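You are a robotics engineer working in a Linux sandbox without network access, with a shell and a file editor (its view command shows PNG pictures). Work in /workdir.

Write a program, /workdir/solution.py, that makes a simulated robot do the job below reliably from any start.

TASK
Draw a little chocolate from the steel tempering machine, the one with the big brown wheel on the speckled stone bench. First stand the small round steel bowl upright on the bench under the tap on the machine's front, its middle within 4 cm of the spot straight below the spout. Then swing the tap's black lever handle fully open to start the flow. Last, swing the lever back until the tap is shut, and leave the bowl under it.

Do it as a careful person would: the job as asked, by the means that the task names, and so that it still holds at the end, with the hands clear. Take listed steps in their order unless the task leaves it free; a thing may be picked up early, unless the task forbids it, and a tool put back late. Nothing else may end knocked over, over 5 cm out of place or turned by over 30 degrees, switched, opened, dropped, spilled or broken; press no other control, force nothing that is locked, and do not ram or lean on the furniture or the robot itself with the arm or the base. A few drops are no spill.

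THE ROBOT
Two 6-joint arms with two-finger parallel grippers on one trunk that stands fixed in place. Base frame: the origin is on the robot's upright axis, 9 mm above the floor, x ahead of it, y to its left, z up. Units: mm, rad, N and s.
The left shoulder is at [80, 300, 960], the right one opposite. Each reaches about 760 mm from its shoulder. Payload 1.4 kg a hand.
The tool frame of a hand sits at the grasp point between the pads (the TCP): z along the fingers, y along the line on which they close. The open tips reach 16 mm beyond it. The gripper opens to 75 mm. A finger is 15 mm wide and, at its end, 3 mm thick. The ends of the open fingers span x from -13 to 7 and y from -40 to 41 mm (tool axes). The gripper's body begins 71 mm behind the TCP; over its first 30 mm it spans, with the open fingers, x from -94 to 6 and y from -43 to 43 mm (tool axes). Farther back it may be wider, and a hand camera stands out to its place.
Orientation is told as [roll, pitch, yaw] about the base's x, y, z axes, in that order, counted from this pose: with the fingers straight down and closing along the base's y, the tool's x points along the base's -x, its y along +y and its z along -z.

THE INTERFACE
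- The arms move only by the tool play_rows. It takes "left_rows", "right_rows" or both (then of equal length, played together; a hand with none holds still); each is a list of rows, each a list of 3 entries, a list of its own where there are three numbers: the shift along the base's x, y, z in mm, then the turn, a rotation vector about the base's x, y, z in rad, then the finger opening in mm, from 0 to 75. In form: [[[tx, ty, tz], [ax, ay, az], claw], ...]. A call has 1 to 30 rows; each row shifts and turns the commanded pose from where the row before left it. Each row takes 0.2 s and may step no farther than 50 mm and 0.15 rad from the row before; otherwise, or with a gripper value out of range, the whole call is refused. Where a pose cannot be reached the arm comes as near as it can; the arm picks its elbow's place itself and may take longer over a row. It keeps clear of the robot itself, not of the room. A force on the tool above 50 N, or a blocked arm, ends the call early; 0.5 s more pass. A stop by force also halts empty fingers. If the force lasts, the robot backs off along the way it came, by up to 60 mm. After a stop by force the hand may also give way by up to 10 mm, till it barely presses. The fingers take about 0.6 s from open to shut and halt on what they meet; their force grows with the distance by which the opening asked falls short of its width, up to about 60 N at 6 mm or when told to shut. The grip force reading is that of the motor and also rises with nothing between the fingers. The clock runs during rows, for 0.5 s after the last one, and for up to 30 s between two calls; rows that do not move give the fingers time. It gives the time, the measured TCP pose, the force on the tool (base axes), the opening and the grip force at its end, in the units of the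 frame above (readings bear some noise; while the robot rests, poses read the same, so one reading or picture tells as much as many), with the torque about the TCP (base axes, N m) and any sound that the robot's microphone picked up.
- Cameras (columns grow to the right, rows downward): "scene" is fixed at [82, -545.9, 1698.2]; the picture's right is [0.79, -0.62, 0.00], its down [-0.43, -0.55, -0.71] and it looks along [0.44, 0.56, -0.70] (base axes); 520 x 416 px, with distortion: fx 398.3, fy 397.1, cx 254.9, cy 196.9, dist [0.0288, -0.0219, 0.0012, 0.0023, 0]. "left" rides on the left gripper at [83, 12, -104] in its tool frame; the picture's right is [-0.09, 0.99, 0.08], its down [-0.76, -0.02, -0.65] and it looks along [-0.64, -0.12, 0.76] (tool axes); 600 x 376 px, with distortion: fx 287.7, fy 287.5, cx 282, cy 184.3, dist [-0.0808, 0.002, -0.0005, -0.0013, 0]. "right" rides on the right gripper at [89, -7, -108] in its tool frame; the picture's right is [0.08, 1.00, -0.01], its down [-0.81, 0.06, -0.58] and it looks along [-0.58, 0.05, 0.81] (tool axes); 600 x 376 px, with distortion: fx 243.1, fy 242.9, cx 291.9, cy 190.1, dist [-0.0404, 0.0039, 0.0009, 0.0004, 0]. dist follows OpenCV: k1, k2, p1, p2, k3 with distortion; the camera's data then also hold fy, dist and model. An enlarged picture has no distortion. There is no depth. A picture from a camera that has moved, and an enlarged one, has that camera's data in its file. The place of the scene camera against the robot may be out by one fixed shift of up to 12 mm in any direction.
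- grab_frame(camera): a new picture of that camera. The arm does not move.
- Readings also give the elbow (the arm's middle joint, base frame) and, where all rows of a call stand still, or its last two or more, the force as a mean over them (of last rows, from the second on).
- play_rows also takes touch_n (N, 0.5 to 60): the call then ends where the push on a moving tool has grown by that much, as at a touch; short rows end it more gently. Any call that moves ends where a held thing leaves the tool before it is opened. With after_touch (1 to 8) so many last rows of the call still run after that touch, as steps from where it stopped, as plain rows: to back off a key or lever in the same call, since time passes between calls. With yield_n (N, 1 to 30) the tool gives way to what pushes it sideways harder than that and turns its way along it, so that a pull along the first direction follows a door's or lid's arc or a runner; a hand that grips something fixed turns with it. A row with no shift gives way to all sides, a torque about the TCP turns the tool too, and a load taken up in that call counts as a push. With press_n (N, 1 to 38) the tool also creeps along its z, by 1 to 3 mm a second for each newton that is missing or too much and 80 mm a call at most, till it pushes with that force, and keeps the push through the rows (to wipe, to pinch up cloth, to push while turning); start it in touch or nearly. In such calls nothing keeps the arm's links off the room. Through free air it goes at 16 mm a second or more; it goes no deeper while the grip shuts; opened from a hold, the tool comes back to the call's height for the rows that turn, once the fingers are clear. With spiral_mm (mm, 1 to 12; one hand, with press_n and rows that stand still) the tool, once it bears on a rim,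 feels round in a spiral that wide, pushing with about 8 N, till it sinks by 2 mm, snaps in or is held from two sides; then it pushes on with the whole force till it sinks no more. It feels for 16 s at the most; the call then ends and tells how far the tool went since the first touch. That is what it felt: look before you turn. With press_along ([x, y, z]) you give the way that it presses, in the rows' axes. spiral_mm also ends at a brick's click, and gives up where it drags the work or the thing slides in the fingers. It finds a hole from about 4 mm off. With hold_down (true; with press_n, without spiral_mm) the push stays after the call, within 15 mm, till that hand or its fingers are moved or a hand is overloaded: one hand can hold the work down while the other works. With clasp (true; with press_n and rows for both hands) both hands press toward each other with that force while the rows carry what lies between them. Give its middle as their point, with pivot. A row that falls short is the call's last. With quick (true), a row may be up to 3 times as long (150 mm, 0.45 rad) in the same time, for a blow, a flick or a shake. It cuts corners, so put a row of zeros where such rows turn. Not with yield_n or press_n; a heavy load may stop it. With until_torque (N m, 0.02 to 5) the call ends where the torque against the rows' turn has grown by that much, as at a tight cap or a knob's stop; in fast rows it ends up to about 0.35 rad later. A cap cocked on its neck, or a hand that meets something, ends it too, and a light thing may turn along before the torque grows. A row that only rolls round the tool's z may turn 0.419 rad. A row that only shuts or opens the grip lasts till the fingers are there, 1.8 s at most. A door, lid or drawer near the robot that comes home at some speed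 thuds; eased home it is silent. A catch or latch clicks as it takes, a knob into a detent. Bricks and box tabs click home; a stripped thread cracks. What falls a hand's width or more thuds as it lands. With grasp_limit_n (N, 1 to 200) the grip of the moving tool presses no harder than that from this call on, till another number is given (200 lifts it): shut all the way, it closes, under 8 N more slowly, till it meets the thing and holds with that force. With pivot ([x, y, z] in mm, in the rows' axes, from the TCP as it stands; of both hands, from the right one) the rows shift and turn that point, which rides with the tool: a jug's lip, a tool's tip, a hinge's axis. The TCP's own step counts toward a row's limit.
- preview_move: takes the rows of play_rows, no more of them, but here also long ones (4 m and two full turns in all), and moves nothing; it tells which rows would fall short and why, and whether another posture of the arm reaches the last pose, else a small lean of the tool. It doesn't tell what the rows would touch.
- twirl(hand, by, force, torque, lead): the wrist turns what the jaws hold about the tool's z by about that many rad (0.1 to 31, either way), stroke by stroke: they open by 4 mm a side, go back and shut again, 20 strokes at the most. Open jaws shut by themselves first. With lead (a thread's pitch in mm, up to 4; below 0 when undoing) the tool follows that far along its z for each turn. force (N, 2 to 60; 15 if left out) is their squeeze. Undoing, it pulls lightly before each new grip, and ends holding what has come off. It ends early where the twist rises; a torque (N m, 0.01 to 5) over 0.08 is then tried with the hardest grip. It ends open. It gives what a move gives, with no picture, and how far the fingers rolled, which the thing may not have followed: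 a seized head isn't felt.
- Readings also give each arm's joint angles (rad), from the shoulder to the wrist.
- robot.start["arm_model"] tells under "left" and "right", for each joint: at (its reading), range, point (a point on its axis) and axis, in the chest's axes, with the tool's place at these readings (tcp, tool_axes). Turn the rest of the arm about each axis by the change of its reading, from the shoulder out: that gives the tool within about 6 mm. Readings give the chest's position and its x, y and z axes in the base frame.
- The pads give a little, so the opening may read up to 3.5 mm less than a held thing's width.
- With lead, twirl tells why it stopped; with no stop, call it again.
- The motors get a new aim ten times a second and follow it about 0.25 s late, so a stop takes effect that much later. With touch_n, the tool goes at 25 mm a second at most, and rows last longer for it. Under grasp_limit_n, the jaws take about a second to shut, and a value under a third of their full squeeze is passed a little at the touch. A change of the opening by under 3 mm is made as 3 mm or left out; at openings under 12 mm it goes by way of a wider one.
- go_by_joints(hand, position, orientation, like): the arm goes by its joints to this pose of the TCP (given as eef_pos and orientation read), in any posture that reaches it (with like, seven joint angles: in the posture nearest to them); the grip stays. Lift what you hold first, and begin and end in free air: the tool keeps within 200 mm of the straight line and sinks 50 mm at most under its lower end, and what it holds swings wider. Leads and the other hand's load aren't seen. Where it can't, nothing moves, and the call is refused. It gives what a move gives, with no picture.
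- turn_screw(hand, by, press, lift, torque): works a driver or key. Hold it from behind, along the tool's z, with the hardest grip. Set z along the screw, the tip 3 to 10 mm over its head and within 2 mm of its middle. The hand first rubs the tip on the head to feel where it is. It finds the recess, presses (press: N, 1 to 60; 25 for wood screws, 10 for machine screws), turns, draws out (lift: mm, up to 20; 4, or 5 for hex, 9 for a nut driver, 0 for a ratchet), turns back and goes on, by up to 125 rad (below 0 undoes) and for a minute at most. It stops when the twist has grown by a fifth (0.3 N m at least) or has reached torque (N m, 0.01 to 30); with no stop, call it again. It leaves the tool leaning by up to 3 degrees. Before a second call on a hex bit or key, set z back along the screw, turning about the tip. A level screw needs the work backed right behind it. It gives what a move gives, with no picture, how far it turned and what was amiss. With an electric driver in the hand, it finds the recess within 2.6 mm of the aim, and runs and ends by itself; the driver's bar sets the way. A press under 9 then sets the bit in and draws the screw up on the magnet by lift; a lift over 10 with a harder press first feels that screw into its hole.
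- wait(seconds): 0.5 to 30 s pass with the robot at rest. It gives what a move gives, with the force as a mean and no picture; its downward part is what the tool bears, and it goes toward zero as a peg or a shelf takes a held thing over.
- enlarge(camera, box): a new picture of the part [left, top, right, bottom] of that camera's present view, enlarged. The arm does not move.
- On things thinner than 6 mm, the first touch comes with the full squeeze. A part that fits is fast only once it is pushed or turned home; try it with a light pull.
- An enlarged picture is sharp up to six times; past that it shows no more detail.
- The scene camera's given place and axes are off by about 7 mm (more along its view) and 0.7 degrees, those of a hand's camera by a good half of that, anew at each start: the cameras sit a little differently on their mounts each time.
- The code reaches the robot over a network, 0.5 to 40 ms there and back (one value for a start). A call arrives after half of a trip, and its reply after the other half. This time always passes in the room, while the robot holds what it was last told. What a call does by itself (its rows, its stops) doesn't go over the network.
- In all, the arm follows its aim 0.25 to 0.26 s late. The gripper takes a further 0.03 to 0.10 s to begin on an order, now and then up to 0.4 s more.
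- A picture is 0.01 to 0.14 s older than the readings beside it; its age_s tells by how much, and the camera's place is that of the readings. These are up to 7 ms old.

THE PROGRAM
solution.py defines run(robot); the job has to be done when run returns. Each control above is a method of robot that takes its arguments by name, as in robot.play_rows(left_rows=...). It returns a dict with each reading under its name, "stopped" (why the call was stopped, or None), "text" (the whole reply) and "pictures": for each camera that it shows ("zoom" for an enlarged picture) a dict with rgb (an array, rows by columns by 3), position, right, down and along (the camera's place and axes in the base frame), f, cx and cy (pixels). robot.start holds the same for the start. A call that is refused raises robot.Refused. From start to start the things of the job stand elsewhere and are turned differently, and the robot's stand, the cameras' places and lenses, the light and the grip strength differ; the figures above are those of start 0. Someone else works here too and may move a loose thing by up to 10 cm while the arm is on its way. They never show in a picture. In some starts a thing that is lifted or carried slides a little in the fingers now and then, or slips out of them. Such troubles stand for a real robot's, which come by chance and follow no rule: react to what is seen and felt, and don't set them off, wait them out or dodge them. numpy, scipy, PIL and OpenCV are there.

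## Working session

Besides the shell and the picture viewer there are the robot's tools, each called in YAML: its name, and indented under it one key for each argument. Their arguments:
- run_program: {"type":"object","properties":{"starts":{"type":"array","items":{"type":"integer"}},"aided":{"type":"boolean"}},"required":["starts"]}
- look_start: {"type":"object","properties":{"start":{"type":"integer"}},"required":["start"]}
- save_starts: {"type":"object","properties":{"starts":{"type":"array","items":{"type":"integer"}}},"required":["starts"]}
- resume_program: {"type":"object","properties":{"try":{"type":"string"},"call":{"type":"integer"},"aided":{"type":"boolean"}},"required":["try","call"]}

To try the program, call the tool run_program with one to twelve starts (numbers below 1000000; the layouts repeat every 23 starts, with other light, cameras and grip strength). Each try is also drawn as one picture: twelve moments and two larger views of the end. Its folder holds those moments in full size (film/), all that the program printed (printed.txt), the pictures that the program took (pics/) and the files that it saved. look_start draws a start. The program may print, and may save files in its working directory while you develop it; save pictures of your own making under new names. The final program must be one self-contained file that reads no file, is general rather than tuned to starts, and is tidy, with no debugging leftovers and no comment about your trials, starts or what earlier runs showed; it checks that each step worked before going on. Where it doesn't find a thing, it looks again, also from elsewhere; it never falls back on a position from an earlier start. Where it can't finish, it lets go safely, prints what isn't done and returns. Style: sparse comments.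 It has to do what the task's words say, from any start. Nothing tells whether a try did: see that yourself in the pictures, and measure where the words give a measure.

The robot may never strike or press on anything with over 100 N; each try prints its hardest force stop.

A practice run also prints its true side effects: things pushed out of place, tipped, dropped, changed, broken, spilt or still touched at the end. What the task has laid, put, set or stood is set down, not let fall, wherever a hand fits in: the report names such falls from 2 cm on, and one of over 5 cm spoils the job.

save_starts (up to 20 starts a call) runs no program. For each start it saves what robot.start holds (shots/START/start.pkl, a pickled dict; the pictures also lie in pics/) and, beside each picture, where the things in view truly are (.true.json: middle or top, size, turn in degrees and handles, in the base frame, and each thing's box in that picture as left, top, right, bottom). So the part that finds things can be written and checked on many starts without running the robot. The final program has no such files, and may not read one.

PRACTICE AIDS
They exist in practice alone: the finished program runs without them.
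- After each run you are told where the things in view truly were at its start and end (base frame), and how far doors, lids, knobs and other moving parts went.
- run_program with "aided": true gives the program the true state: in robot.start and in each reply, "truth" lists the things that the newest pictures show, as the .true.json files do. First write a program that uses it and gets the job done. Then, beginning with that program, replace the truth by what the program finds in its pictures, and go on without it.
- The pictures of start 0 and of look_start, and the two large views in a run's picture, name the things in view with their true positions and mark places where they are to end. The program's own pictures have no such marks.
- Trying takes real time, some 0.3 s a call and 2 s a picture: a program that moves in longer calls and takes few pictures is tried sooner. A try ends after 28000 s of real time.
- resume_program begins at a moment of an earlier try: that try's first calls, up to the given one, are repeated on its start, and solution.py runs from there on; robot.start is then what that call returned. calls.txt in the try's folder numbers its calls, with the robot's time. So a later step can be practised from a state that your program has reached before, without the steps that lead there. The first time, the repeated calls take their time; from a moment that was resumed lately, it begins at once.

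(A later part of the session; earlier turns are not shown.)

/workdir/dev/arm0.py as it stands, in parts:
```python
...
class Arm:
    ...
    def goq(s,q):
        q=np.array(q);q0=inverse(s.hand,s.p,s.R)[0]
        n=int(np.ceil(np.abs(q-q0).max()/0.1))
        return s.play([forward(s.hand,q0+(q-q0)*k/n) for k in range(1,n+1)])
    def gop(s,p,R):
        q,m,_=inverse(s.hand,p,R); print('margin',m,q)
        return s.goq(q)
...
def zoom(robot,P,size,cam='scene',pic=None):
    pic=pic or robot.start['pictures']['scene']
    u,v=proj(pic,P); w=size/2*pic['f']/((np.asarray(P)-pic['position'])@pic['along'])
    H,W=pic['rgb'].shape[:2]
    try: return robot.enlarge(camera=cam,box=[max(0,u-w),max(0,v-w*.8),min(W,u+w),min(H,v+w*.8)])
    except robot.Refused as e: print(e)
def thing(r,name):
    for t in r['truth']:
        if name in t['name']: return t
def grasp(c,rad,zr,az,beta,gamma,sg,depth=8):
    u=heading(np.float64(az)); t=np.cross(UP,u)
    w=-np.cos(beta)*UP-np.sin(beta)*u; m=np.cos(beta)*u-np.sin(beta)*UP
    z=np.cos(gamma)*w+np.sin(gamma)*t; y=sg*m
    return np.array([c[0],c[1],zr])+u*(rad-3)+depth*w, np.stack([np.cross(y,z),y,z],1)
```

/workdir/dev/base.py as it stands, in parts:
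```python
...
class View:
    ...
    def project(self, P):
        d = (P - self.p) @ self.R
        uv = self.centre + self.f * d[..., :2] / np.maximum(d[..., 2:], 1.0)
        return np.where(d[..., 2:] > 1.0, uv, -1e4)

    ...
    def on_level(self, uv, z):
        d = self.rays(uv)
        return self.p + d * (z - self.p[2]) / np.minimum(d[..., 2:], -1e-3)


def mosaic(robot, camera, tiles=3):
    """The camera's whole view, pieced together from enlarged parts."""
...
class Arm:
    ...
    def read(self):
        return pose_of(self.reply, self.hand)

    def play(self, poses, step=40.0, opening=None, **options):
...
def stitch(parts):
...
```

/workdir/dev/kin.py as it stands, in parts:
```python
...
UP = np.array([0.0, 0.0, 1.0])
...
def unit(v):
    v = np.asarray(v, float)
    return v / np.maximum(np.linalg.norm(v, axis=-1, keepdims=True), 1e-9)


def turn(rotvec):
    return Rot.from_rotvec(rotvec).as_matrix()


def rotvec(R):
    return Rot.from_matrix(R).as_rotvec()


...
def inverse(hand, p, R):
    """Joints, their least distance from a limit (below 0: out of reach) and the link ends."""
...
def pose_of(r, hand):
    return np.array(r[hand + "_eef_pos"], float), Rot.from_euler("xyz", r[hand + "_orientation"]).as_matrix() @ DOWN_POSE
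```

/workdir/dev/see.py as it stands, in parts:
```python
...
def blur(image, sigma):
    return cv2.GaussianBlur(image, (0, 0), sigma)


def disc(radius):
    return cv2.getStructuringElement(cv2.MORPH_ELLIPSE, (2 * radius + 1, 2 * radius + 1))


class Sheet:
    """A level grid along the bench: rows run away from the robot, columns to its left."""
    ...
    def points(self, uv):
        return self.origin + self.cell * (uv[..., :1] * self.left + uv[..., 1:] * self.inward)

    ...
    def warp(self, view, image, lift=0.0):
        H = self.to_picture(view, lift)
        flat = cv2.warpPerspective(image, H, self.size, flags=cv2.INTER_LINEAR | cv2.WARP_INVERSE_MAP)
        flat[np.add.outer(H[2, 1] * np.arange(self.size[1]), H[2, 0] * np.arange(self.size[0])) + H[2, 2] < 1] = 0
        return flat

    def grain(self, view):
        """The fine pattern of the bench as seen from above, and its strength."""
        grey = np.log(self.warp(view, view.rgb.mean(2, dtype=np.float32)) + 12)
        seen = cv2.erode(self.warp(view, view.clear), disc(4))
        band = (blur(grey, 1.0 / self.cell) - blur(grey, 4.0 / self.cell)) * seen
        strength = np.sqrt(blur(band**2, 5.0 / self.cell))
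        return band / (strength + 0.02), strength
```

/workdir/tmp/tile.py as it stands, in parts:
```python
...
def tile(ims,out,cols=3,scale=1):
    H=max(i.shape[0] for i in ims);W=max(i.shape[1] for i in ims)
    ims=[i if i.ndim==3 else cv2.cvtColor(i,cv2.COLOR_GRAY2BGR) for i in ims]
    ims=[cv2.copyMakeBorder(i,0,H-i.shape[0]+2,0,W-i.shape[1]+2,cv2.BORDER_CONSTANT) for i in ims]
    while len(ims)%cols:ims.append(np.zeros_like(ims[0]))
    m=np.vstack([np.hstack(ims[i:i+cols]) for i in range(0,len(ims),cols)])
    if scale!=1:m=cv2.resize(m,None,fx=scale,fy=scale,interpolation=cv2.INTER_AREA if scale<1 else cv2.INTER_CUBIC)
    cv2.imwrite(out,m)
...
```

View /workdir/tmp/a.png

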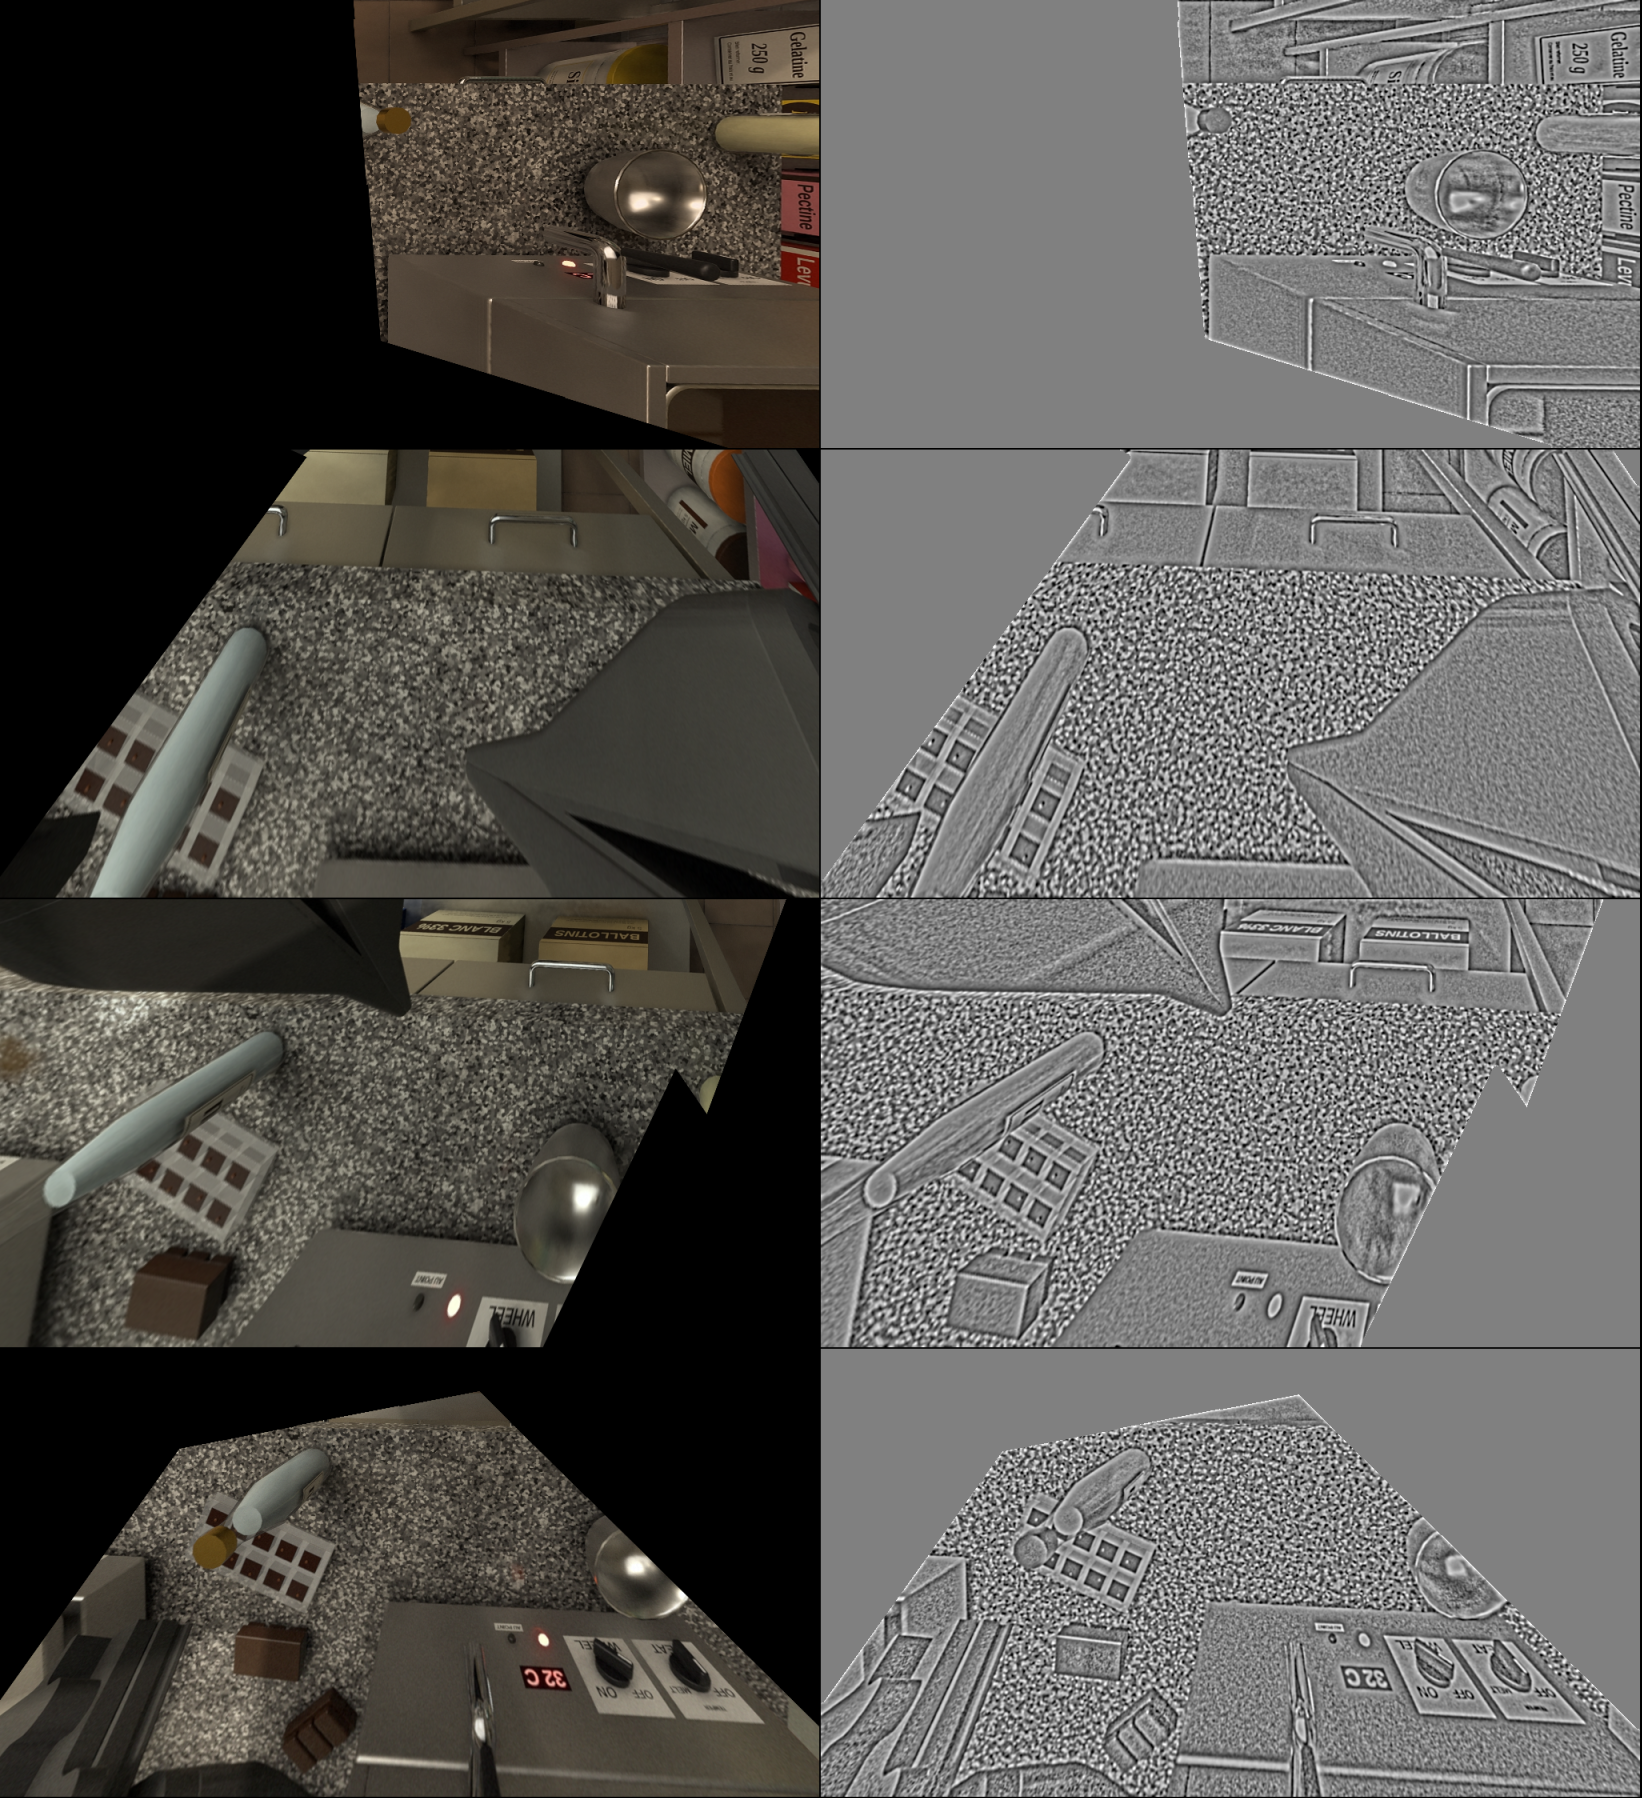

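```bash
cd /workdir; cat >> dev/see.py <<'E'


def speckled(grain, cell):
    """Where the pattern is strong in every direction."""
    gx, gy = cv2.Sobel(grain, cv2.CV_32F, 1, 0, scale=0.125 / cell), cv2.Sobel(grain, cv2.CV_32F, 0, 1, scale=0.125 / cell)
    xx, yy, xy = (blur(m, 5.0 / cell) for m in (gx * gx, gy * gy, gx * gy))
    weakest = (xx + yy) / 2 - np.hypot((xx - yy) / 2, xy)
    return cv2.morphologyEx((weakest > 0.025).astype(np.uint8), cv2.MORPH_OPEN, disc(int(16 / cell)))


def features(grain, mask):
    image = np.clip(128 + 55 * grain, 0, 255).astype(np.uint8)
    smooth = np.abs(blur(grain, 1.5))
    ys, xs = np.nonzero((smooth == cv2.dilate(smooth, disc(4))) & (mask > 0))
    if len(xs) < 20:
        return np.zeros((0, 2)), None
    keys, marks = cv2.SIFT_create().compute(image, [cv2.KeyPoint(float(x), float(y), 4.0, 0.0) for x, y in zip(xs, ys)])
    return np.array([k.pt for k in keys]), unit(marks - marks.mean(0)).astype(np.float32)


def match(a, b, reach):
    if len(a[0]) == 0 or len(b[0]) == 0:
        return None
    likeness = a[1] @ b[1].T
    best = likeness.argmax(1)
    mine = np.arange(len(best))
    good = mine[(likeness.argmax(0)[best] == mine) & (np.linalg.norm(a[0] - b[0][best], axis=1) < reach)]
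    good = good[np.argsort(-likeness[good, best[good]])[:1200]]
    if len(good) < 25:
        return None
    pa, pb = a[0][good], b[0][best[good]]
    joint = np.c_[pa / 40, (pb - pa) / 10]
    backed = cKDTree(joint).query_ball_point(joint, 1.0, return_length=True) >= 3
    if backed.sum() < 25:
        return None
    pa, pb = pa[backed], pb[backed]
    H, inside = cv2.findHomography(pa, pb, cv2.RANSAC, 2.0, maxIters=4000)
    if H is None or inside.sum() < 25:
        return None
    inside = inside.ravel() > 0
    return pa[inside], pb[inside]


def track(a, b):
    """Sub-pixel pairs between two patterns that nearly coincide."""
    alike = blur(blur(a, 1.0) * blur(b, 1.0), 6.0) > 0.12
    ys, xs = np.nonzero(alike[8::16, 8::16])
    if len(xs) < 12:
        return None
    pa = np.stack([xs, ys], 1).astype(np.float32) * 16 + 8
    ia, ib = (np.clip(128 + 55 * g, 0, 255).astype(np.uint8) for g in (a, b))
    pb, found, _ = cv2.calcOpticalFlowPyrLK(ia, ib, pa, None, winSize=(19, 19), maxLevel=0)
    good = (found.ravel() > 0) & (np.linalg.norm(pa - pb, axis=1) < 2.5)
    return (pa[good], pb[good]) if good.sum() >= 12 else None


def adjust(views, links, z, free, level_free):
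    """Moves the free views, and the bench's height, till linked pixels meet on the bench."""
    def misfit(x):
        errors = []
        for k, i in enumerate(free):
            v, d = views[i], x[1 + 6 * k:7 + 6 * k]
            v.p, v.R = v.read[0] + d[:3] * v.doubt[0], turn(d[3:] * v.doubt[1]) @ v.read[1]
            errors.append(d)
        level = z + x[0] * level_free
        for i, j, ua, ub in links:
            gap = (views[i].on_level(ua, level) - views[j].on_level(ub, level))[:, :2].ravel()
            gap *= (views[i].read[0][2] - z) / (views[i].p[2] - level) / 0.7
            errors.append(gap / (1 + gap**2 / 4) ** 0.25)
        return np.concatenate(errors + [x[:1] / 500])

    x = np.concatenate([[0.0]] + [np.r_[(v.p - v.read[0]) / v.doubt[0], rotvec(v.R @ v.read[1].T) / v.doubt[1]] for v in (views[i] for i in free)])
    fit = least_squares(misfit, x, method="lm", max_nfev=40 * len(x), xtol=1e-5, ftol=1e-5)
    misfit(fit.x)
    print('rms', np.sqrt(np.mean(fit.fun**2)), [(i, j, len(a)) for i, j, a, b in links])
    return z + fit.x[0] * level_free


def link(views, sheet, i, j, pair):
    every = max(1, len(pair[0]) // 120)
    return i, j, views[i].project(sheet.points(pair[0][::every])), views[j].project(sheet.points(pair[1][::every]))


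def register(views, yaw, z):
    for fine in (False, False, True):
        sheet = Sheet(yaw, z)
        grains = [sheet.grain(v)[0] for v in views]
        marks = grains if fine else [features(g, speckled(g, sheet.cell)) for g in grains]
        links = []
        for i in range(len(views)):
            for j in range(i):
                pair = track(marks[i], marks[j]) if fine else match(marks[i], marks[j], 300)
                if pair:
                    links.append(link(views, sheet, i, j, pair))
        z = adjust(views, links, z, range(len(views)), True)
    return z
E
cat > tmp/v3.py <<'E'
import sys; sys.path[:0]=['/workdir/dev','/workdir/tmp']
from see import *; from tile import tile; import pickle,time
np.set_printoptions(precision=1,suppress=True,linewidth=200)
ims=[]
for s in (0,4,16,17):
    d=pickle.load(open(f'runs/007_start{s}/survey.pkl','rb'))
    tr={t['name']:t for t in d['truth']}
    n=np.cross(UP,unit(tr['chocolate tempering machine tap']['axis'])); z=tr['ganache bowl']['foot_top_z'][0]
    yaw=np.arctan2(n[1],n[0]); views=[]
    for c,parts,_ in d['views']:
        v=stitch(parts); v.doubt=(8,0.012) if c=='scene' else (8,0.06); views.append(v)
    t=time.time(); ze=register(views,yaw,910); print(s,'z',z,ze,time.time()-t)
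    for v,(c,_,ps) in zip(views,d['views']):
        dR=v.R@v.read[1].T
        print(c,v.p-v.read[0],np.degrees(rotvec(dR)), 'tcp', (v.p+dR@(ps[c][0]-v.read[0])-ps[c][0]) if c!='scene' else '', 'tool rot',np.degrees(ps[c][1].T@rotvec(dR)) if c!='scene' else '')
    sh=Sheet(yaw,ze); G=[sh.grain(v)[0] for v in views]
    for i in (0,1,3):
        c=np.max([blur(G[i]*G[j],4) for j in range(5) if j!=i],0)
        im=sh.warp(views[i],views[i].rgb)[:,:,::-1].copy()
        im[:,:,1]=np.clip(c*350,0,255); im[:,:,0]=speckled(G[i],sh.cell)*150
        ims.append(im)
tile(ims,'tmp/a.png',3,0.58)
E
python3 tmp/v3.py
```

```text
rms 0.9638286364745005 [(1, 0, 128), (2, 0, 121), (2, 1, 121), (3, 0, 133), (3, 1, 135), (3, 2, 128), (4, 0, 126), (4, 1, 128), (4, 2, 130), (4, 3, 124)]
rms 0.9049343351368413 [(1, 0, 132), (2, 0, 127), (2, 1, 139), (3, 0, 133), (3, 1, 132), (3, 2, 126), (4, 0, 122), (4, 1, 122), (4, 2, 134), (4, 3, 135)]
rms 0.7595725790486505 [(1, 0, 121), (2, 0, 147), (2, 1, 176), (3, 0, 128), (3, 1, 136), (3, 2, 155), (4, 0, 150), (4, 1, 128), (4, 2, 152), (4, 3, 169)]
0 z 924.0 921.9520200957447 2.0616614818573
scene [ 4.9  0.7 -4.1] [ 0.2  0.5 -0.2] tcp  tool rot 
left [ -3.7 -10.3   2.5] [-1.9 -0.6  2.2] tcp [-3.  -7.4  3.8] tool rot [ 1.9 -1.1 -1.9]
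left [-2.8  7.2  4.8] [-1.5 -1.   2.1] tcp [2.2 7.8 8.6] tool rot [-1.6  1.1 -2. ]
right [2.9 4.4 1.7] [ 0.3  1.2 -1.9] tcp [ 1.2  0.4 -1.1] tool rot [ 0.8 -1.1  1.8]
right [-1.4 -2.  -4.8] [ 1.2  1.6 -1.6] tcp [ 0.5 -2.3 -3.8] tool rot [-0.9  0.6  2.3]
rms 0.9405588829051595 [(1, 0, 132), (2, 0, 128), (2, 1, 134), (3, 0, 125), (3, 1, 134), (3, 2, 133), (4, 0, 127), (4, 1, 131), (4, 2, 134), (4, 3, 125)]
rms 0.7626203421739091 [(1, 0, 133), (2, 0, 136), (2, 1, 134), (3, 0, 130), (3, 1, 135), (3, 2, 122), (4, 0, 121), (4, 1, 140), (4, 2, 135), (4, 3, 135)]
rms 0.5929715920992512 [(1, 0, 160), (2, 0, 125), (2, 1, 150), (3, 0, 121), (3, 1, 166), (3, 2, 134), (4, 0, 127), (4, 1, 152), (4, 2, 148), (4, 3, 144)]
4 z 1006.0 1012.8713055459009 2.2416505813598633
scene [-2.1  6.  -8.6] [-0.5 -0.7  0.9] tcp  tool rot 
left [ 6.   2.2 -7.5] [ 3.5 -0.4  0.2] tcp [ 6.4  6.3 -7.2] tool rot [-2.1 -1.9  2.2]
left [-0.4 -4.8  5. ] [3.1 1.1 0.5] tcp [-0.5 -1.5 -1.7] tool rot [2.  1.9 1.9]
right [ 1.1  4.  15.5] [ 3.5  3.7 -2.8] tcp [-3.5  1.5  6.7] tool rot [1.  0.2 5.7]
right [-4.6 -7.3 -4.4] [ 4.8  3.1 -2.7] tcp [-2.  -5.5  2.4] tool rot [-1.  -0.6  6.2]
rms 0.7835627017996661 [(1, 0, 133), (2, 0, 131), (2, 1, 131), (3, 0, 138), (3, 1, 142), (3, 2, 132), (4, 0, 138), (4, 1, 130), (4, 2, 127), (4, 3, 121)]
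rms 0.6427031304020323 [(1, 0, 137), (2, 0, 144), (2, 1, 124), (3, 0, 139), (3, 1, 134), (3, 2, 133), (4, 0, 140), (4, 1, 139), (4, 2, 128), (4, 3, 126)]
rms 0.3615262300816176 [(1, 0, 216), (2, 0, 139), (2, 1, 146), (3, 0, 213), (3, 1, 146), (3, 2, 130), (4, 0, 147), (4, 1, 154), (4, 2, 163), (4, 3, 159)]
16 z 967.0 973.679373699997 1.9232573509216309
scene [2.5 1.  1.5] [-0.5  0.2  0.5] tcp  tool rot 
left [ 7.6 -0.9 -4.1] [3.9 4.4 2.6] tcp [  4.9   8.1 -15.3] tool rot [-4.8 -1.3 -4. ]
left [  8.2   3.7 -10.3] [1.5 5.2 2. ] tcp [  3.9   5.9 -12.8] tool rot [ 4.5 -1.6 -3.2]
right [-12.8  -1.8  -0.7] [-2.8  0.1  1.1] tcp [-11.6  -2.9   2.6] tool rot [ 0.2 -0.5 -2.9]
right [-5.4 -2.  13.6] [-2.4  0.6  0.7] tcp [-7.1 -4.   9.6] tool rot [-0.7  0.4 -2.5]
rms 0.7835371516756687 [(1, 0, 144), (2, 0, 144), (2, 1, 122), (3, 0, 135), (3, 1, 124), (3, 2, 131), (4, 0, 127), (4, 1, 138), (4, 2, 131), (4, 3, 131)]
rms 0.7264729953245443 [(1, 0, 125), (2, 0, 149), (2, 1, 127), (3, 0, 128), (3, 1, 121), (3, 2, 128), (4, 0, 143), (4, 1, 132), (4, 2, 128), (4, 3, 127)]
rms 0.4544061666982338 [(1, 0, 138), (2, 0, 226), (2, 1, 148), (3, 0, 138), (3, 1, 180), (3, 2, 167), (4, 0, 159), (4, 1, 164), (4, 2, 138), (4, 3, 166)]
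17 z 908.0 912.3868419947386 1.9039177894592285
scene [-1.2 -0.9 -1.1] [ 0.1  0.1 -0.3] tcp  tool rot 
left [-4.4 -2.4  2.5] [ 0.7 -0.6  0. ] tcp [-3.5 -1.3  4.2] tool rot [0.8 0.2 0.5]
left [-2.7  4.6  7.7] [ 0.3 -0.6 -0.1] tcp [-2.1  4.8  8.5] tool rot [-0.7  0.   0.2]
right [ 5.5  1.3 -4.7] [-3.3 -0.5 -1.4] tcp [ 7.5 -4.1 -7.6] tool rot [ 3.  -1.9 -0.4]
right [ 2.8 -2.6 -4.3] [-2.6  0.7 -0.9] tcp [ 2.9 -6.6 -8.1] tool rot [-2.9 -0.  -0.1]
```

View /workdir/tmp/a.png

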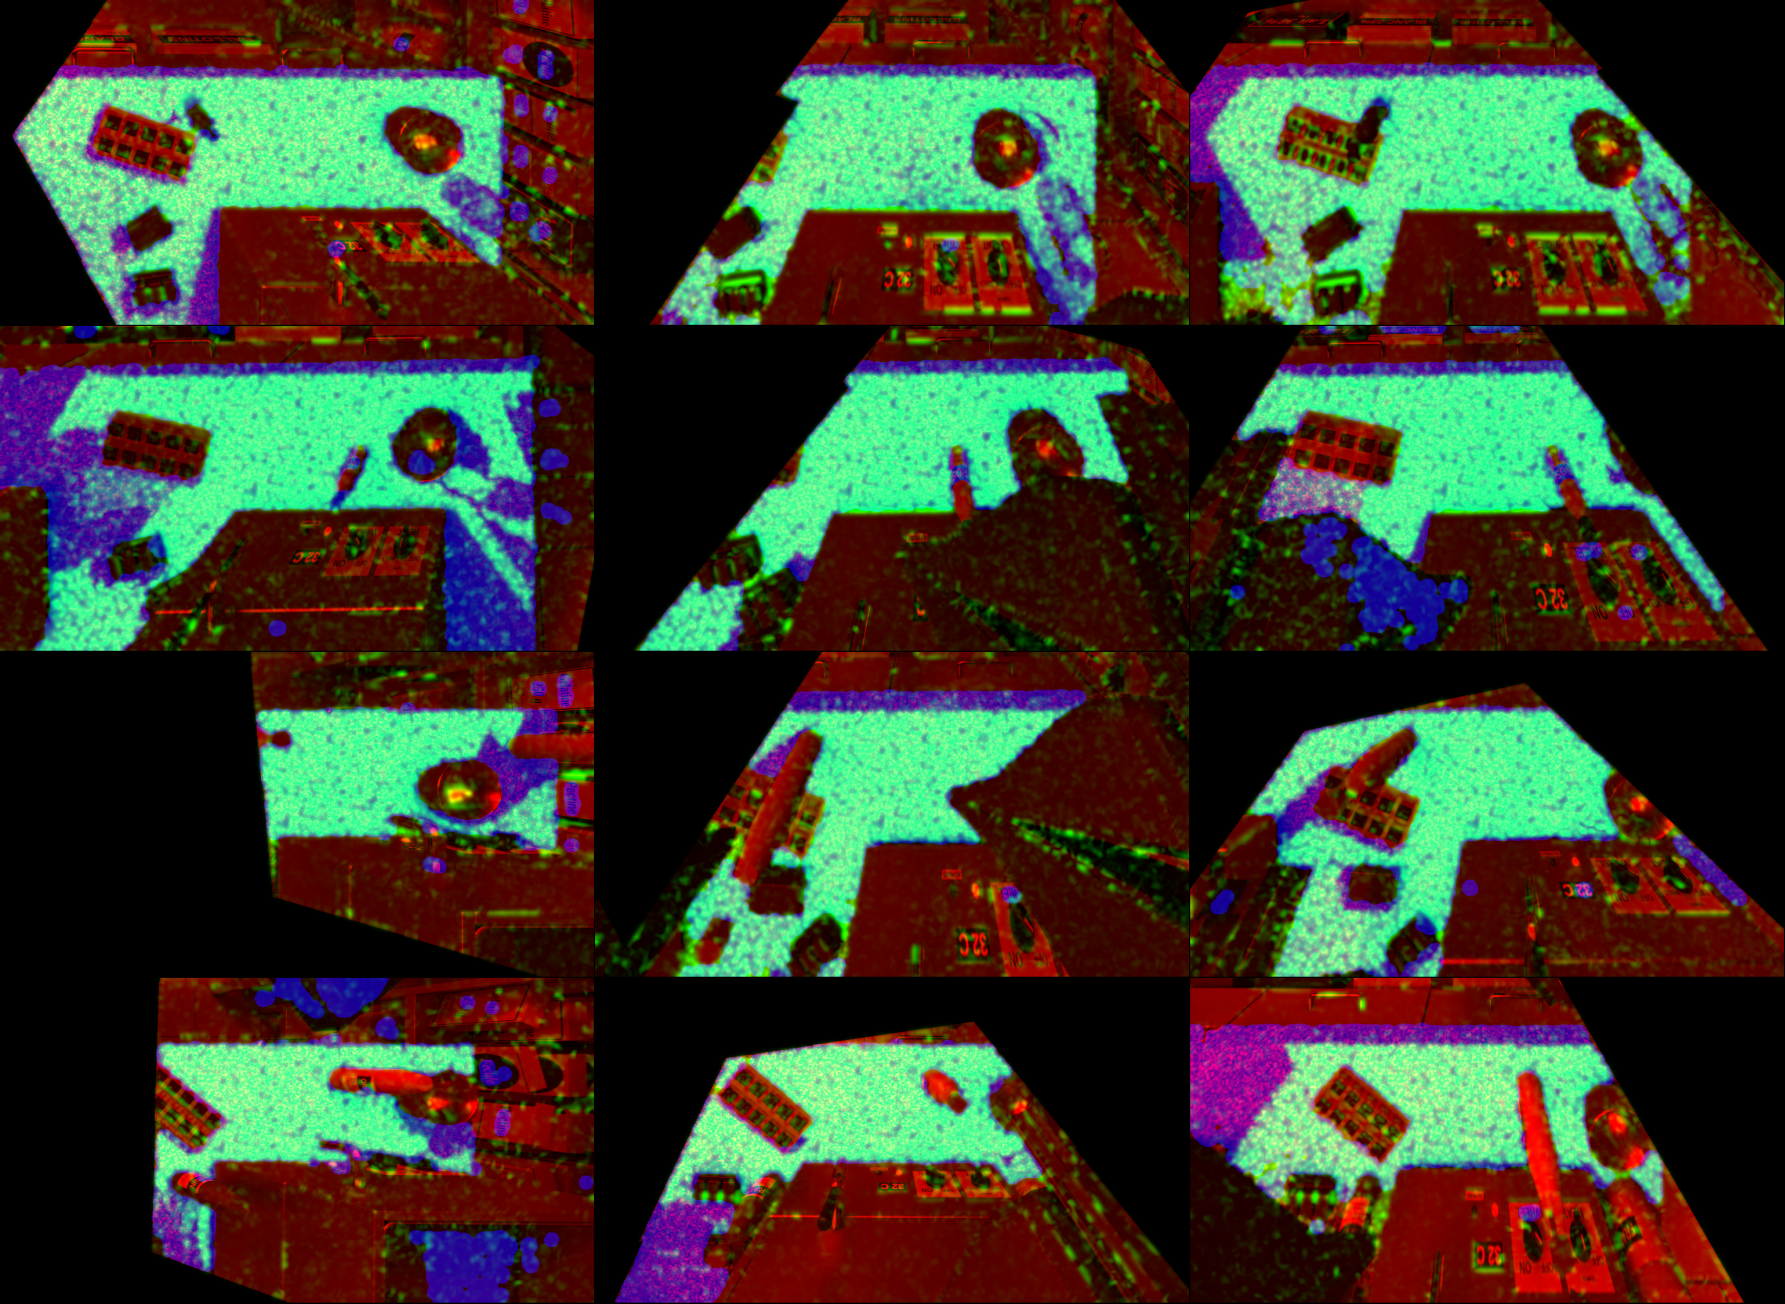

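```bash
cd /workdir; cat > solution.py <<'E'
import sys; sys.path.insert(0,'/workdir/dev')
from arm0 import *
import base, pickle
def run(robot):
    L,Rr=Arm(robot,'left'),Arm(robot,'right')
    b=thing(robot.start,'bowl'); spot=np.array(thing(robot.start,'spot')['top']); tap=thing(robot.start,'machine tap')
    for A in (L,Rr):
        A.goq([0,0,1.62,1.48,0,0]); A.op=0
        A.goq([0,-.75,1.3,1.48,0,0])
    out={'truth':robot.start['truth'],'views':[('scene',base.mosaic(robot,'scene'),{})],'start':robot.start}
    def snap(A): out['views'].append((A.hand,base.mosaic(robot,A.hand),{A.hand:pose_of(A.r,A.hand)}))
    def st(n): return thing(robot.grab_frame(camera='scene'),n)
    for q in ([-0.58,0,.65,1.48,-.2,-1.6],[-.13,0,.65,1.48,-.2,1.6]): L.goq(q); snap(L)
    L.goq([0,-.75,1.3,1.48,0,0])
    for q in ([0.6,0,.65,1.48,0,1.6],[.18,0,.65,1.48,.2,-1.6],[.3,0,1.15,1.48,0,0],[.3,0.3,.65,1.48,-.4,-0.8]): Rr.goq(q); snap(Rr)
    A=Rr
    c=np.array(b['centre']); rad=b['size'][0]/2; zr=b['foot_top_z'][1]
    p,R=grasp(c,rad,zr,np.radians(-75),0.2,0.9,-1,16)
    A.op=50
    A.gop(p+[0,0,130],R); snap(A)
    A.play([(p+[0,0,60],R)],10); snap(A)
    A.play([(p,R)],10); snap(A); zoom(robot,c,300); print(st('bowl'))
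    A.play([(p,R,0)],10); robot.grab_frame(camera='right'); zoom(robot,c,300); print(st('bowl'))
    A.play([(p+[0,0,35],R)],10); robot.grab_frame(camera='right'); print(st('bowl'))
    g=spot+[-12,0,0]
    p2,R2=grasp(g,rad,zr,np.radians(-95),0.2,0.9,-1,16)
    print(inverse('right',p2,R2)[:2])
    A.play([(p2+[0,0,35],R2)],20); snap(A); print(st('bowl'))
    A.play([(p2,R2)],5); print(st('bowl'))
    A.play([(p2,R2,30)],5); print(st('bowl'))
    A.play([(p2-R2[:,2]*40+[0,0,30],R2,30)],10); print(st('bowl'))
    A.goq([0.2,-.15,1.2,1.0,0,0]); A.op=70
    piv=np.array(tap['pivot']); ax=unit(tap['axis']); n=np.cross(UP,ax)
    def lev(a,pitch,back=0):
        z=np.cos(pitch)*n-np.sin(pitch)*UP; y=-ax
        return piv+turn(ax*a)@(UP*54)-(back-6)*z, np.stack([np.cross(y,z),y,z],1)
    print(inverse('right',*lev(-0.2,0))[:2])
    Rr.gop(*lev(0,0.,70)); snap(A); robot.grab_frame(camera='right'); zoom(robot,piv,400)
    Rr.play([lev(0,0.)],10); robot.grab_frame(camera='right'); zoom(robot,piv,300)
    Rr.play([lev(0,0.)+(0,)],10); robot.grab_frame(camera='right'); zoom(robot,piv,300)
    for a in (15,30,45,55,65,40,20,0,-10):
        Rr.play([lev(np.radians(a),0.)],10); robot.grab_frame(camera='right'); zoom(robot,piv-[0,0,70],400); print(a,(st('machine tap') or {}).get('now'))
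    Rr.play([lev(0,0.)],10)
    Rr.play([(Rr.p,Rr.R,60)],10)
    Rr.play([lev(0,0.,80)],10); zoom(robot,g,200); print(st('machine tap'))
    pickle.dump(out,open('survey.pkl','wb'))
E
```

```text
(no output)
```

run_program:
  starts: [21,44]
  aided: true

```text
start 21: the program ran to its end; ended at 64 s after 193 calls; force stops 0; side effects: none; picture: runs/008_start21/film.png
truly, at the start (base frame, mm): ganache bowl middle [613.0, -56.0, 952.0], turned 96.0 degrees; spot under the chocolate tap top [685.0, -168.0, 921.0], turned -92.0 degrees; chocolate tempering machine tap middle [695.0, -169.0, 1161.0], turned to 0.0 degrees (shut 0.0, open 50.0); ingredient box middle [591.0, -399.0, 1009.0], turned 65.0 degrees; tea caddy middle [628.0, 207.0, 998.0], turned 177.0 degrees; chocolate bench second drawer middle [673.0, -499.0, 793.0], slid to 0.0 (shut 0.0, open 361.0); filled chocolate mould middle [615.0, -606.0, 931.0], turned 103.0 degrees; extract bottle middle [702.0, 95.0, 978.0], turned 57.0 degrees; chocolate bench first drawer middle [688.0, 8.0, 793.0], slid to 0.0 (shut 0.0, open 361.0); couverture block middle [814.0, -419.0, 935.0], turned 128.0 degrees; chocolate tempering machine heat dial middle [753.0, 86.0, 1013.0], turned to 60.0 degrees (shut 0.0, open 120.0)
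truly, at the end (base frame, mm): ganache bowl middle [613.0, -56.0, 952.0], turned 96.0 degrees; spot under the chocolate tap top [685.0, -168.0, 921.0], turned -92.0 degrees; chocolate tempering machine tap middle [695.0, -169.0, 1161.0], turned to 0.0 degrees (shut 0.0, open 50.0)
truly, parts that move: chocolate tempering machine tap turns from 0 (shut) to 50 (open) degrees: 0 at the start, 0 to 0 on the way, 0 at the end; chocolate bench second drawer slides from 0 (shut) to 361 (open) mm: 0 at the start, 0 to 0 on the way, 0 at the end; chocolate bench first drawer slides from 0 (shut) to 361 (open) mm: 0 at the start, 0 to 0 on the way, 0 at the end; chocolate tempering machine heat dial turns from 0 (shut) to 120 (open) degrees: 60 at the start, 60 to 60 on the way, 60 at the end
r as the arm can: row 1 (row 1: joint 5 at its end (1 is at the shoulder); short by 8.0 mm and 0.0 rad)']
right 51.3 None [ 228.2 -342.2 1200.7] err [-472.797 -173.02    23.7  ] [-0.889 -0.041  0.067] F [-0.4, 1.5, 0.9] 0.0 45.0 []
right 52.3 None [ 214.8 -339.7 1198.1] err [-472.227 -170.939   22.94 ] [-0.892 -0.053  0.074] F [0.0, 0.9, -4.5] 0.0 45.3 []
15 0.0
right 53.3 None [ 204.  -340.6 1192.5] err [-470.009 -172.23    22.735] [-0.9   -0.039  0.069] F [1.9, -1.1, -0.1] 0.0 45.2 []
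30 0.0
right 54.3 None [ 190.7 -340.8 1188.2] err [-472.131 -172.765   27.016] [-0.895 -0.05   0.062] F [0.7, -1.9, 1.2] 0.0 45.1 []
45 0.0
right 55.0 None [ 183.1 -340.8 1180.6] err [-473.683 -172.947   26.627] [-0.895 -0.05   0.062] F [-0.2, -1.3, 3.1] 0.0 45.7 []
55 0.0
right 55.9 None [ 180.4 -340.8 1176.4] err [-471.679 -173.088   30.579] [-0.896 -0.05   0.062] F [1.1, -1.4, 1.4] 0.0 45.3 ['right hand out of reach, approached as far as the arm can: row 1 (row 1: joint 2 at its end (1 is at the shoulder); short by 5.0 mm and 0.0 rad)']
65 0.0
right 57.0 None [ 194.2 -339.8 1186.9] err [-472.102 -171.661   22.534] [-0.896 -0.036  0.075] F [-1.0, 4.0, -5.6] 0.0 45.4 []
40 0.0
right 58.0 None [ 210.2 -340.7 1196.6] err [-472.337 -172.074   22.857] [-0.891 -0.036  0.074] F [-1.4, -0.3, -3.2] 0.0 45.3 []
20 0.0
right 59.0 None [ 225.  -342.6 1203.2] err [-475.997 -173.42    26.2  ] [-0.891 -0.04   0.07 ] F [1.3, -1.1, 2.1] 0.0 45.2 ["right hand out of reach, approached as far as the arm can: row 2 (row 2: the arm can't take that pose from this posture; short by 5.0 mm and 0.0 rad)"]
0 0.0
right 59.8 None [ 227.3 -342.5 1204.6] err [-483.07  -173.039   28.42 ] [-0.893 -0.042  0.065] F [-1.0, -0.2, 1.2] 0.0 44.6 ["right hand out of reach, approached as far as the arm can: row 1 (row 1: the arm can't take that pose from this posture; short by 7.0 mm and 0.0 rad)"]
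-10 0.0
right 60.8 None [ 217.7 -341.1 1203.2] err [-483.297 -171.92    26.2  ] [-0.893 -0.048  0.071] F [-1.2, 2.0, -0.2] 0.0 44.8 []
right 62.0 None [ 217.3 -342.3 1203.6] err [-483.697 -173.12    26.6  ] [-0.893 -0.044  0.063] F [-0.7, -0.3, -0.3] 59.6 0.1 []
right 64.1 None [ 140.8 -339.4 1203.5] err [-480.233 -172.619   26.5  ] [-0.902 -0.037  0.064] F [2.4, -1.0, -0.3] 59.6 0.0 []
{'name': 'chocolate tempering machine tap', 'centre': [695.0, -169.0, 1161.0], 'handles': [[695.0, -169.0, 1167.0]], 'moves': 'turns', 'axis': [-0.03, -1.0, 0.0], 'pivot': [695.0, -169.0, 1123.0], 'now': 0.0, 'shut_open': [0.0, 50.0]}

start 44: the program ran to its end; ended at 54 s after 193 calls; force stops 0; side effects: none; picture: runs/008_start44/film.png
truly, at the start (base frame, mm): ganache bowl middle [613.0, -56.0, 952.0], turned 96.0 degrees; spot under the chocolate tap top [685.0, -168.0, 921.0], turned -92.0 degrees; chocolate tempering machine tap middle [695.0, -169.0, 1161.0], turned to 0.0 degrees (shut 0.0, open 50.0); ingredient box middle [591.0, -399.0, 1009.0], turned 65.0 degrees; tea caddy middle [628.0, 207.0, 998.0], turned 177.0 degrees; chocolate bench second drawer middle [673.0, -499.0, 793.0], slid to 0.0 (shut 0.0, open 361.0); extract bottle middle [702.0, 95.0, 978.0], turned 57.0 degrees; filled chocolate mould middle [615.0, -606.0, 931.0], turned 103.0 degrees; chocolate bench first drawer middle [688.0, 8.0, 793.0], slid to 0.0 (shut 0.0, open 361.0); chocolate tempering machine heat dial middle [753.0, 86.0, 1013.0], turned to 60.0 degrees (shut 0.0, open 120.0); couverture block middle [814.0, -419.0, 935.0], turned 128.0 degrees
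truly, at the end (base frame, mm): ganache bowl middle [613.0, -56.0, 952.0], turned 96.0 degrees; spot under the chocolate tap top [685.0, -168.0, 921.0], turned -92.0 degrees; chocolate tempering machine tap middle [695.0, -169.0, 1161.0], turned to 0.0 degrees (shut 0.0, open 50.0); ice cream churn stop button middle [153.0, 610.0, 1323.0], slid to -0.0 (shut 0.0, open 4.0); ice cream churn door middle [-17.0, 641.0, 1113.0], turned to -0.0 degrees (shut 0.0, open 110.0)
truly, parts that move: chocolate tempering machine tap turns from 0 (shut) to 50 (open) degrees: 0 at the start, 0 to 0 on the way, 0 at the end; chocolate bench second drawer slides from 0 (shut) to 361 (open) mm: 0 at the start, 0 to 0 on the way, 0 at the end; chocolate bench first drawer slides from 0 (shut) to 361 (open) mm: 0 at the start, 0 to 0 on the way, 0 at the end; chocolate tempering machine heat dial turns from 0 (shut) to 120 (open) degrees: 60 at the start, 60 to 60 on the way, 60 at the end; ice cream churn door turns from 0 (shut) to 110 (open) degrees: -0 at the start, -0 to -0 on the way, -0 at the end; ice cream churn stop button slides from 0 (shut) to 4 (open) mm: -0 at the start, -0 to -0 on the way, -0 at the end
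h, approached as far as the arm can: row 7 (row 7: the arm can't take that pose from this posture; short by 8.0 mm and 0.017 rad)"]
right 40.2 None [ 229.9 -344.4 1219.1] err [-471.097 -175.22    42.1  ] [-0.912 -0.087  0.086] F [-0.8, 0.4, 4.0] 69.9 0.0 ["right hand out of reach, approached as far as the arm can: row 1 (row 1: the arm can't take that pose from this posture; short by 6.0 mm and 0.0 rad)"]
right 41.3 None [ 230.2 -343.7 1218. ] err [-470.797 -174.52    41.   ] [-0.917 -0.085  0.091] F [0.0, 1.5, 0.1] 0.0 45.1 []
right 42.3 None [ 216.6 -345.  1213.8] err [-470.427 -176.239   38.64 ] [-0.913 -0.082  0.083] F [0.2, 0.7, -4.1] 0.0 45.2 []
15 0.0
right 43.2 None [ 206.2 -343.2 1209.5] err [-467.809 -174.83    39.735] [-0.922 -0.078  0.083] F [1.6, -0.9, 0.5] 0.0 45.1 []
30 0.0
right 44.3 None [ 193.6 -343.7 1204.7] err [-469.231 -175.665   43.516] [-0.916 -0.087  0.08 ] F [-1.3, 1.7, 0.0] 0.0 45.7 []
45 0.0
right 45.0 None [ 186.6 -344.4 1197.2] err [-470.183 -176.547   43.227] [-0.916 -0.087  0.076] F [0.9, -2.0, 2.5] 0.0 45.6 []
55 0.0
right 45.7 None [ 181.3 -344.1 1190. ] err [-470.779 -176.388   44.179] [-0.916 -0.087  0.076] F [1.2, -1.8, 2.9] 0.0 45.4 []
65 0.0
right 46.9 None [ 194.7 -344.  1199.9] err [-471.602 -175.861   35.534] [-0.913 -0.072  0.089] F [-1.4, 0.3, -4.0] 0.0 45.6 []
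40 0.0
right 47.9 None [ 210.5 -345.1 1210.6] err [-472.037 -176.474   36.857] [-0.915 -0.075  0.088] F [-2.7, 1.3, -5.4] 0.0 45.0 []
20 0.0
right 48.9 None [ 229.1 -346.9 1218.7] err [-471.897 -177.72    41.7  ] [-0.914 -0.083  0.085] F [-1.3, 0.7, 2.8] 0.0 45.6 []
0 0.0
right 49.8 None [ 230.3 -345.8 1218.5] err [-480.07  -176.339   42.32 ] [-0.918 -0.087  0.086] F [-0.1, 0.8, 5.0] 0.0 45.7 ["right hand out of reach, approached as far as the arm can: row 1 (row 1: the arm can't take that pose from this posture; short by 9.0 mm and 0.0 rad)"]
-10 0.0
right 50.7 None [ 220.7 -346.3 1214.4] err [-480.297 -177.12    37.4  ] [-0.91  -0.078  0.081] F [1.6, -1.6, -2.6] 0.0 45.2 []
right 51.8 None [ 220.6 -346.  1217.4] err [-480.397 -176.82    40.4  ] [-0.912 -0.083  0.085] F [-0.2, 0.6, -0.7] 60.3 0.1 []
right 53.9 None [ 145.7 -343.  1217.4] err [-475.333 -176.219   40.4  ] [-0.92  -0.075  0.084] F [2.9, -1.9, -1.7] 60.3 0.0 []
{'name': 'chocolate tempering machine tap', 'centre': [695.0, -169.0, 1161.0], 'handles': [[695.0, -169.0, 1167.0]], 'moves': 'turns', 'axis': [-0.03, -1.0, 0.0], 'pivot': [695.0, -169.0, 1123.0], 'now': 0.0, 'shut_open': [0.0, 50.0]}
```

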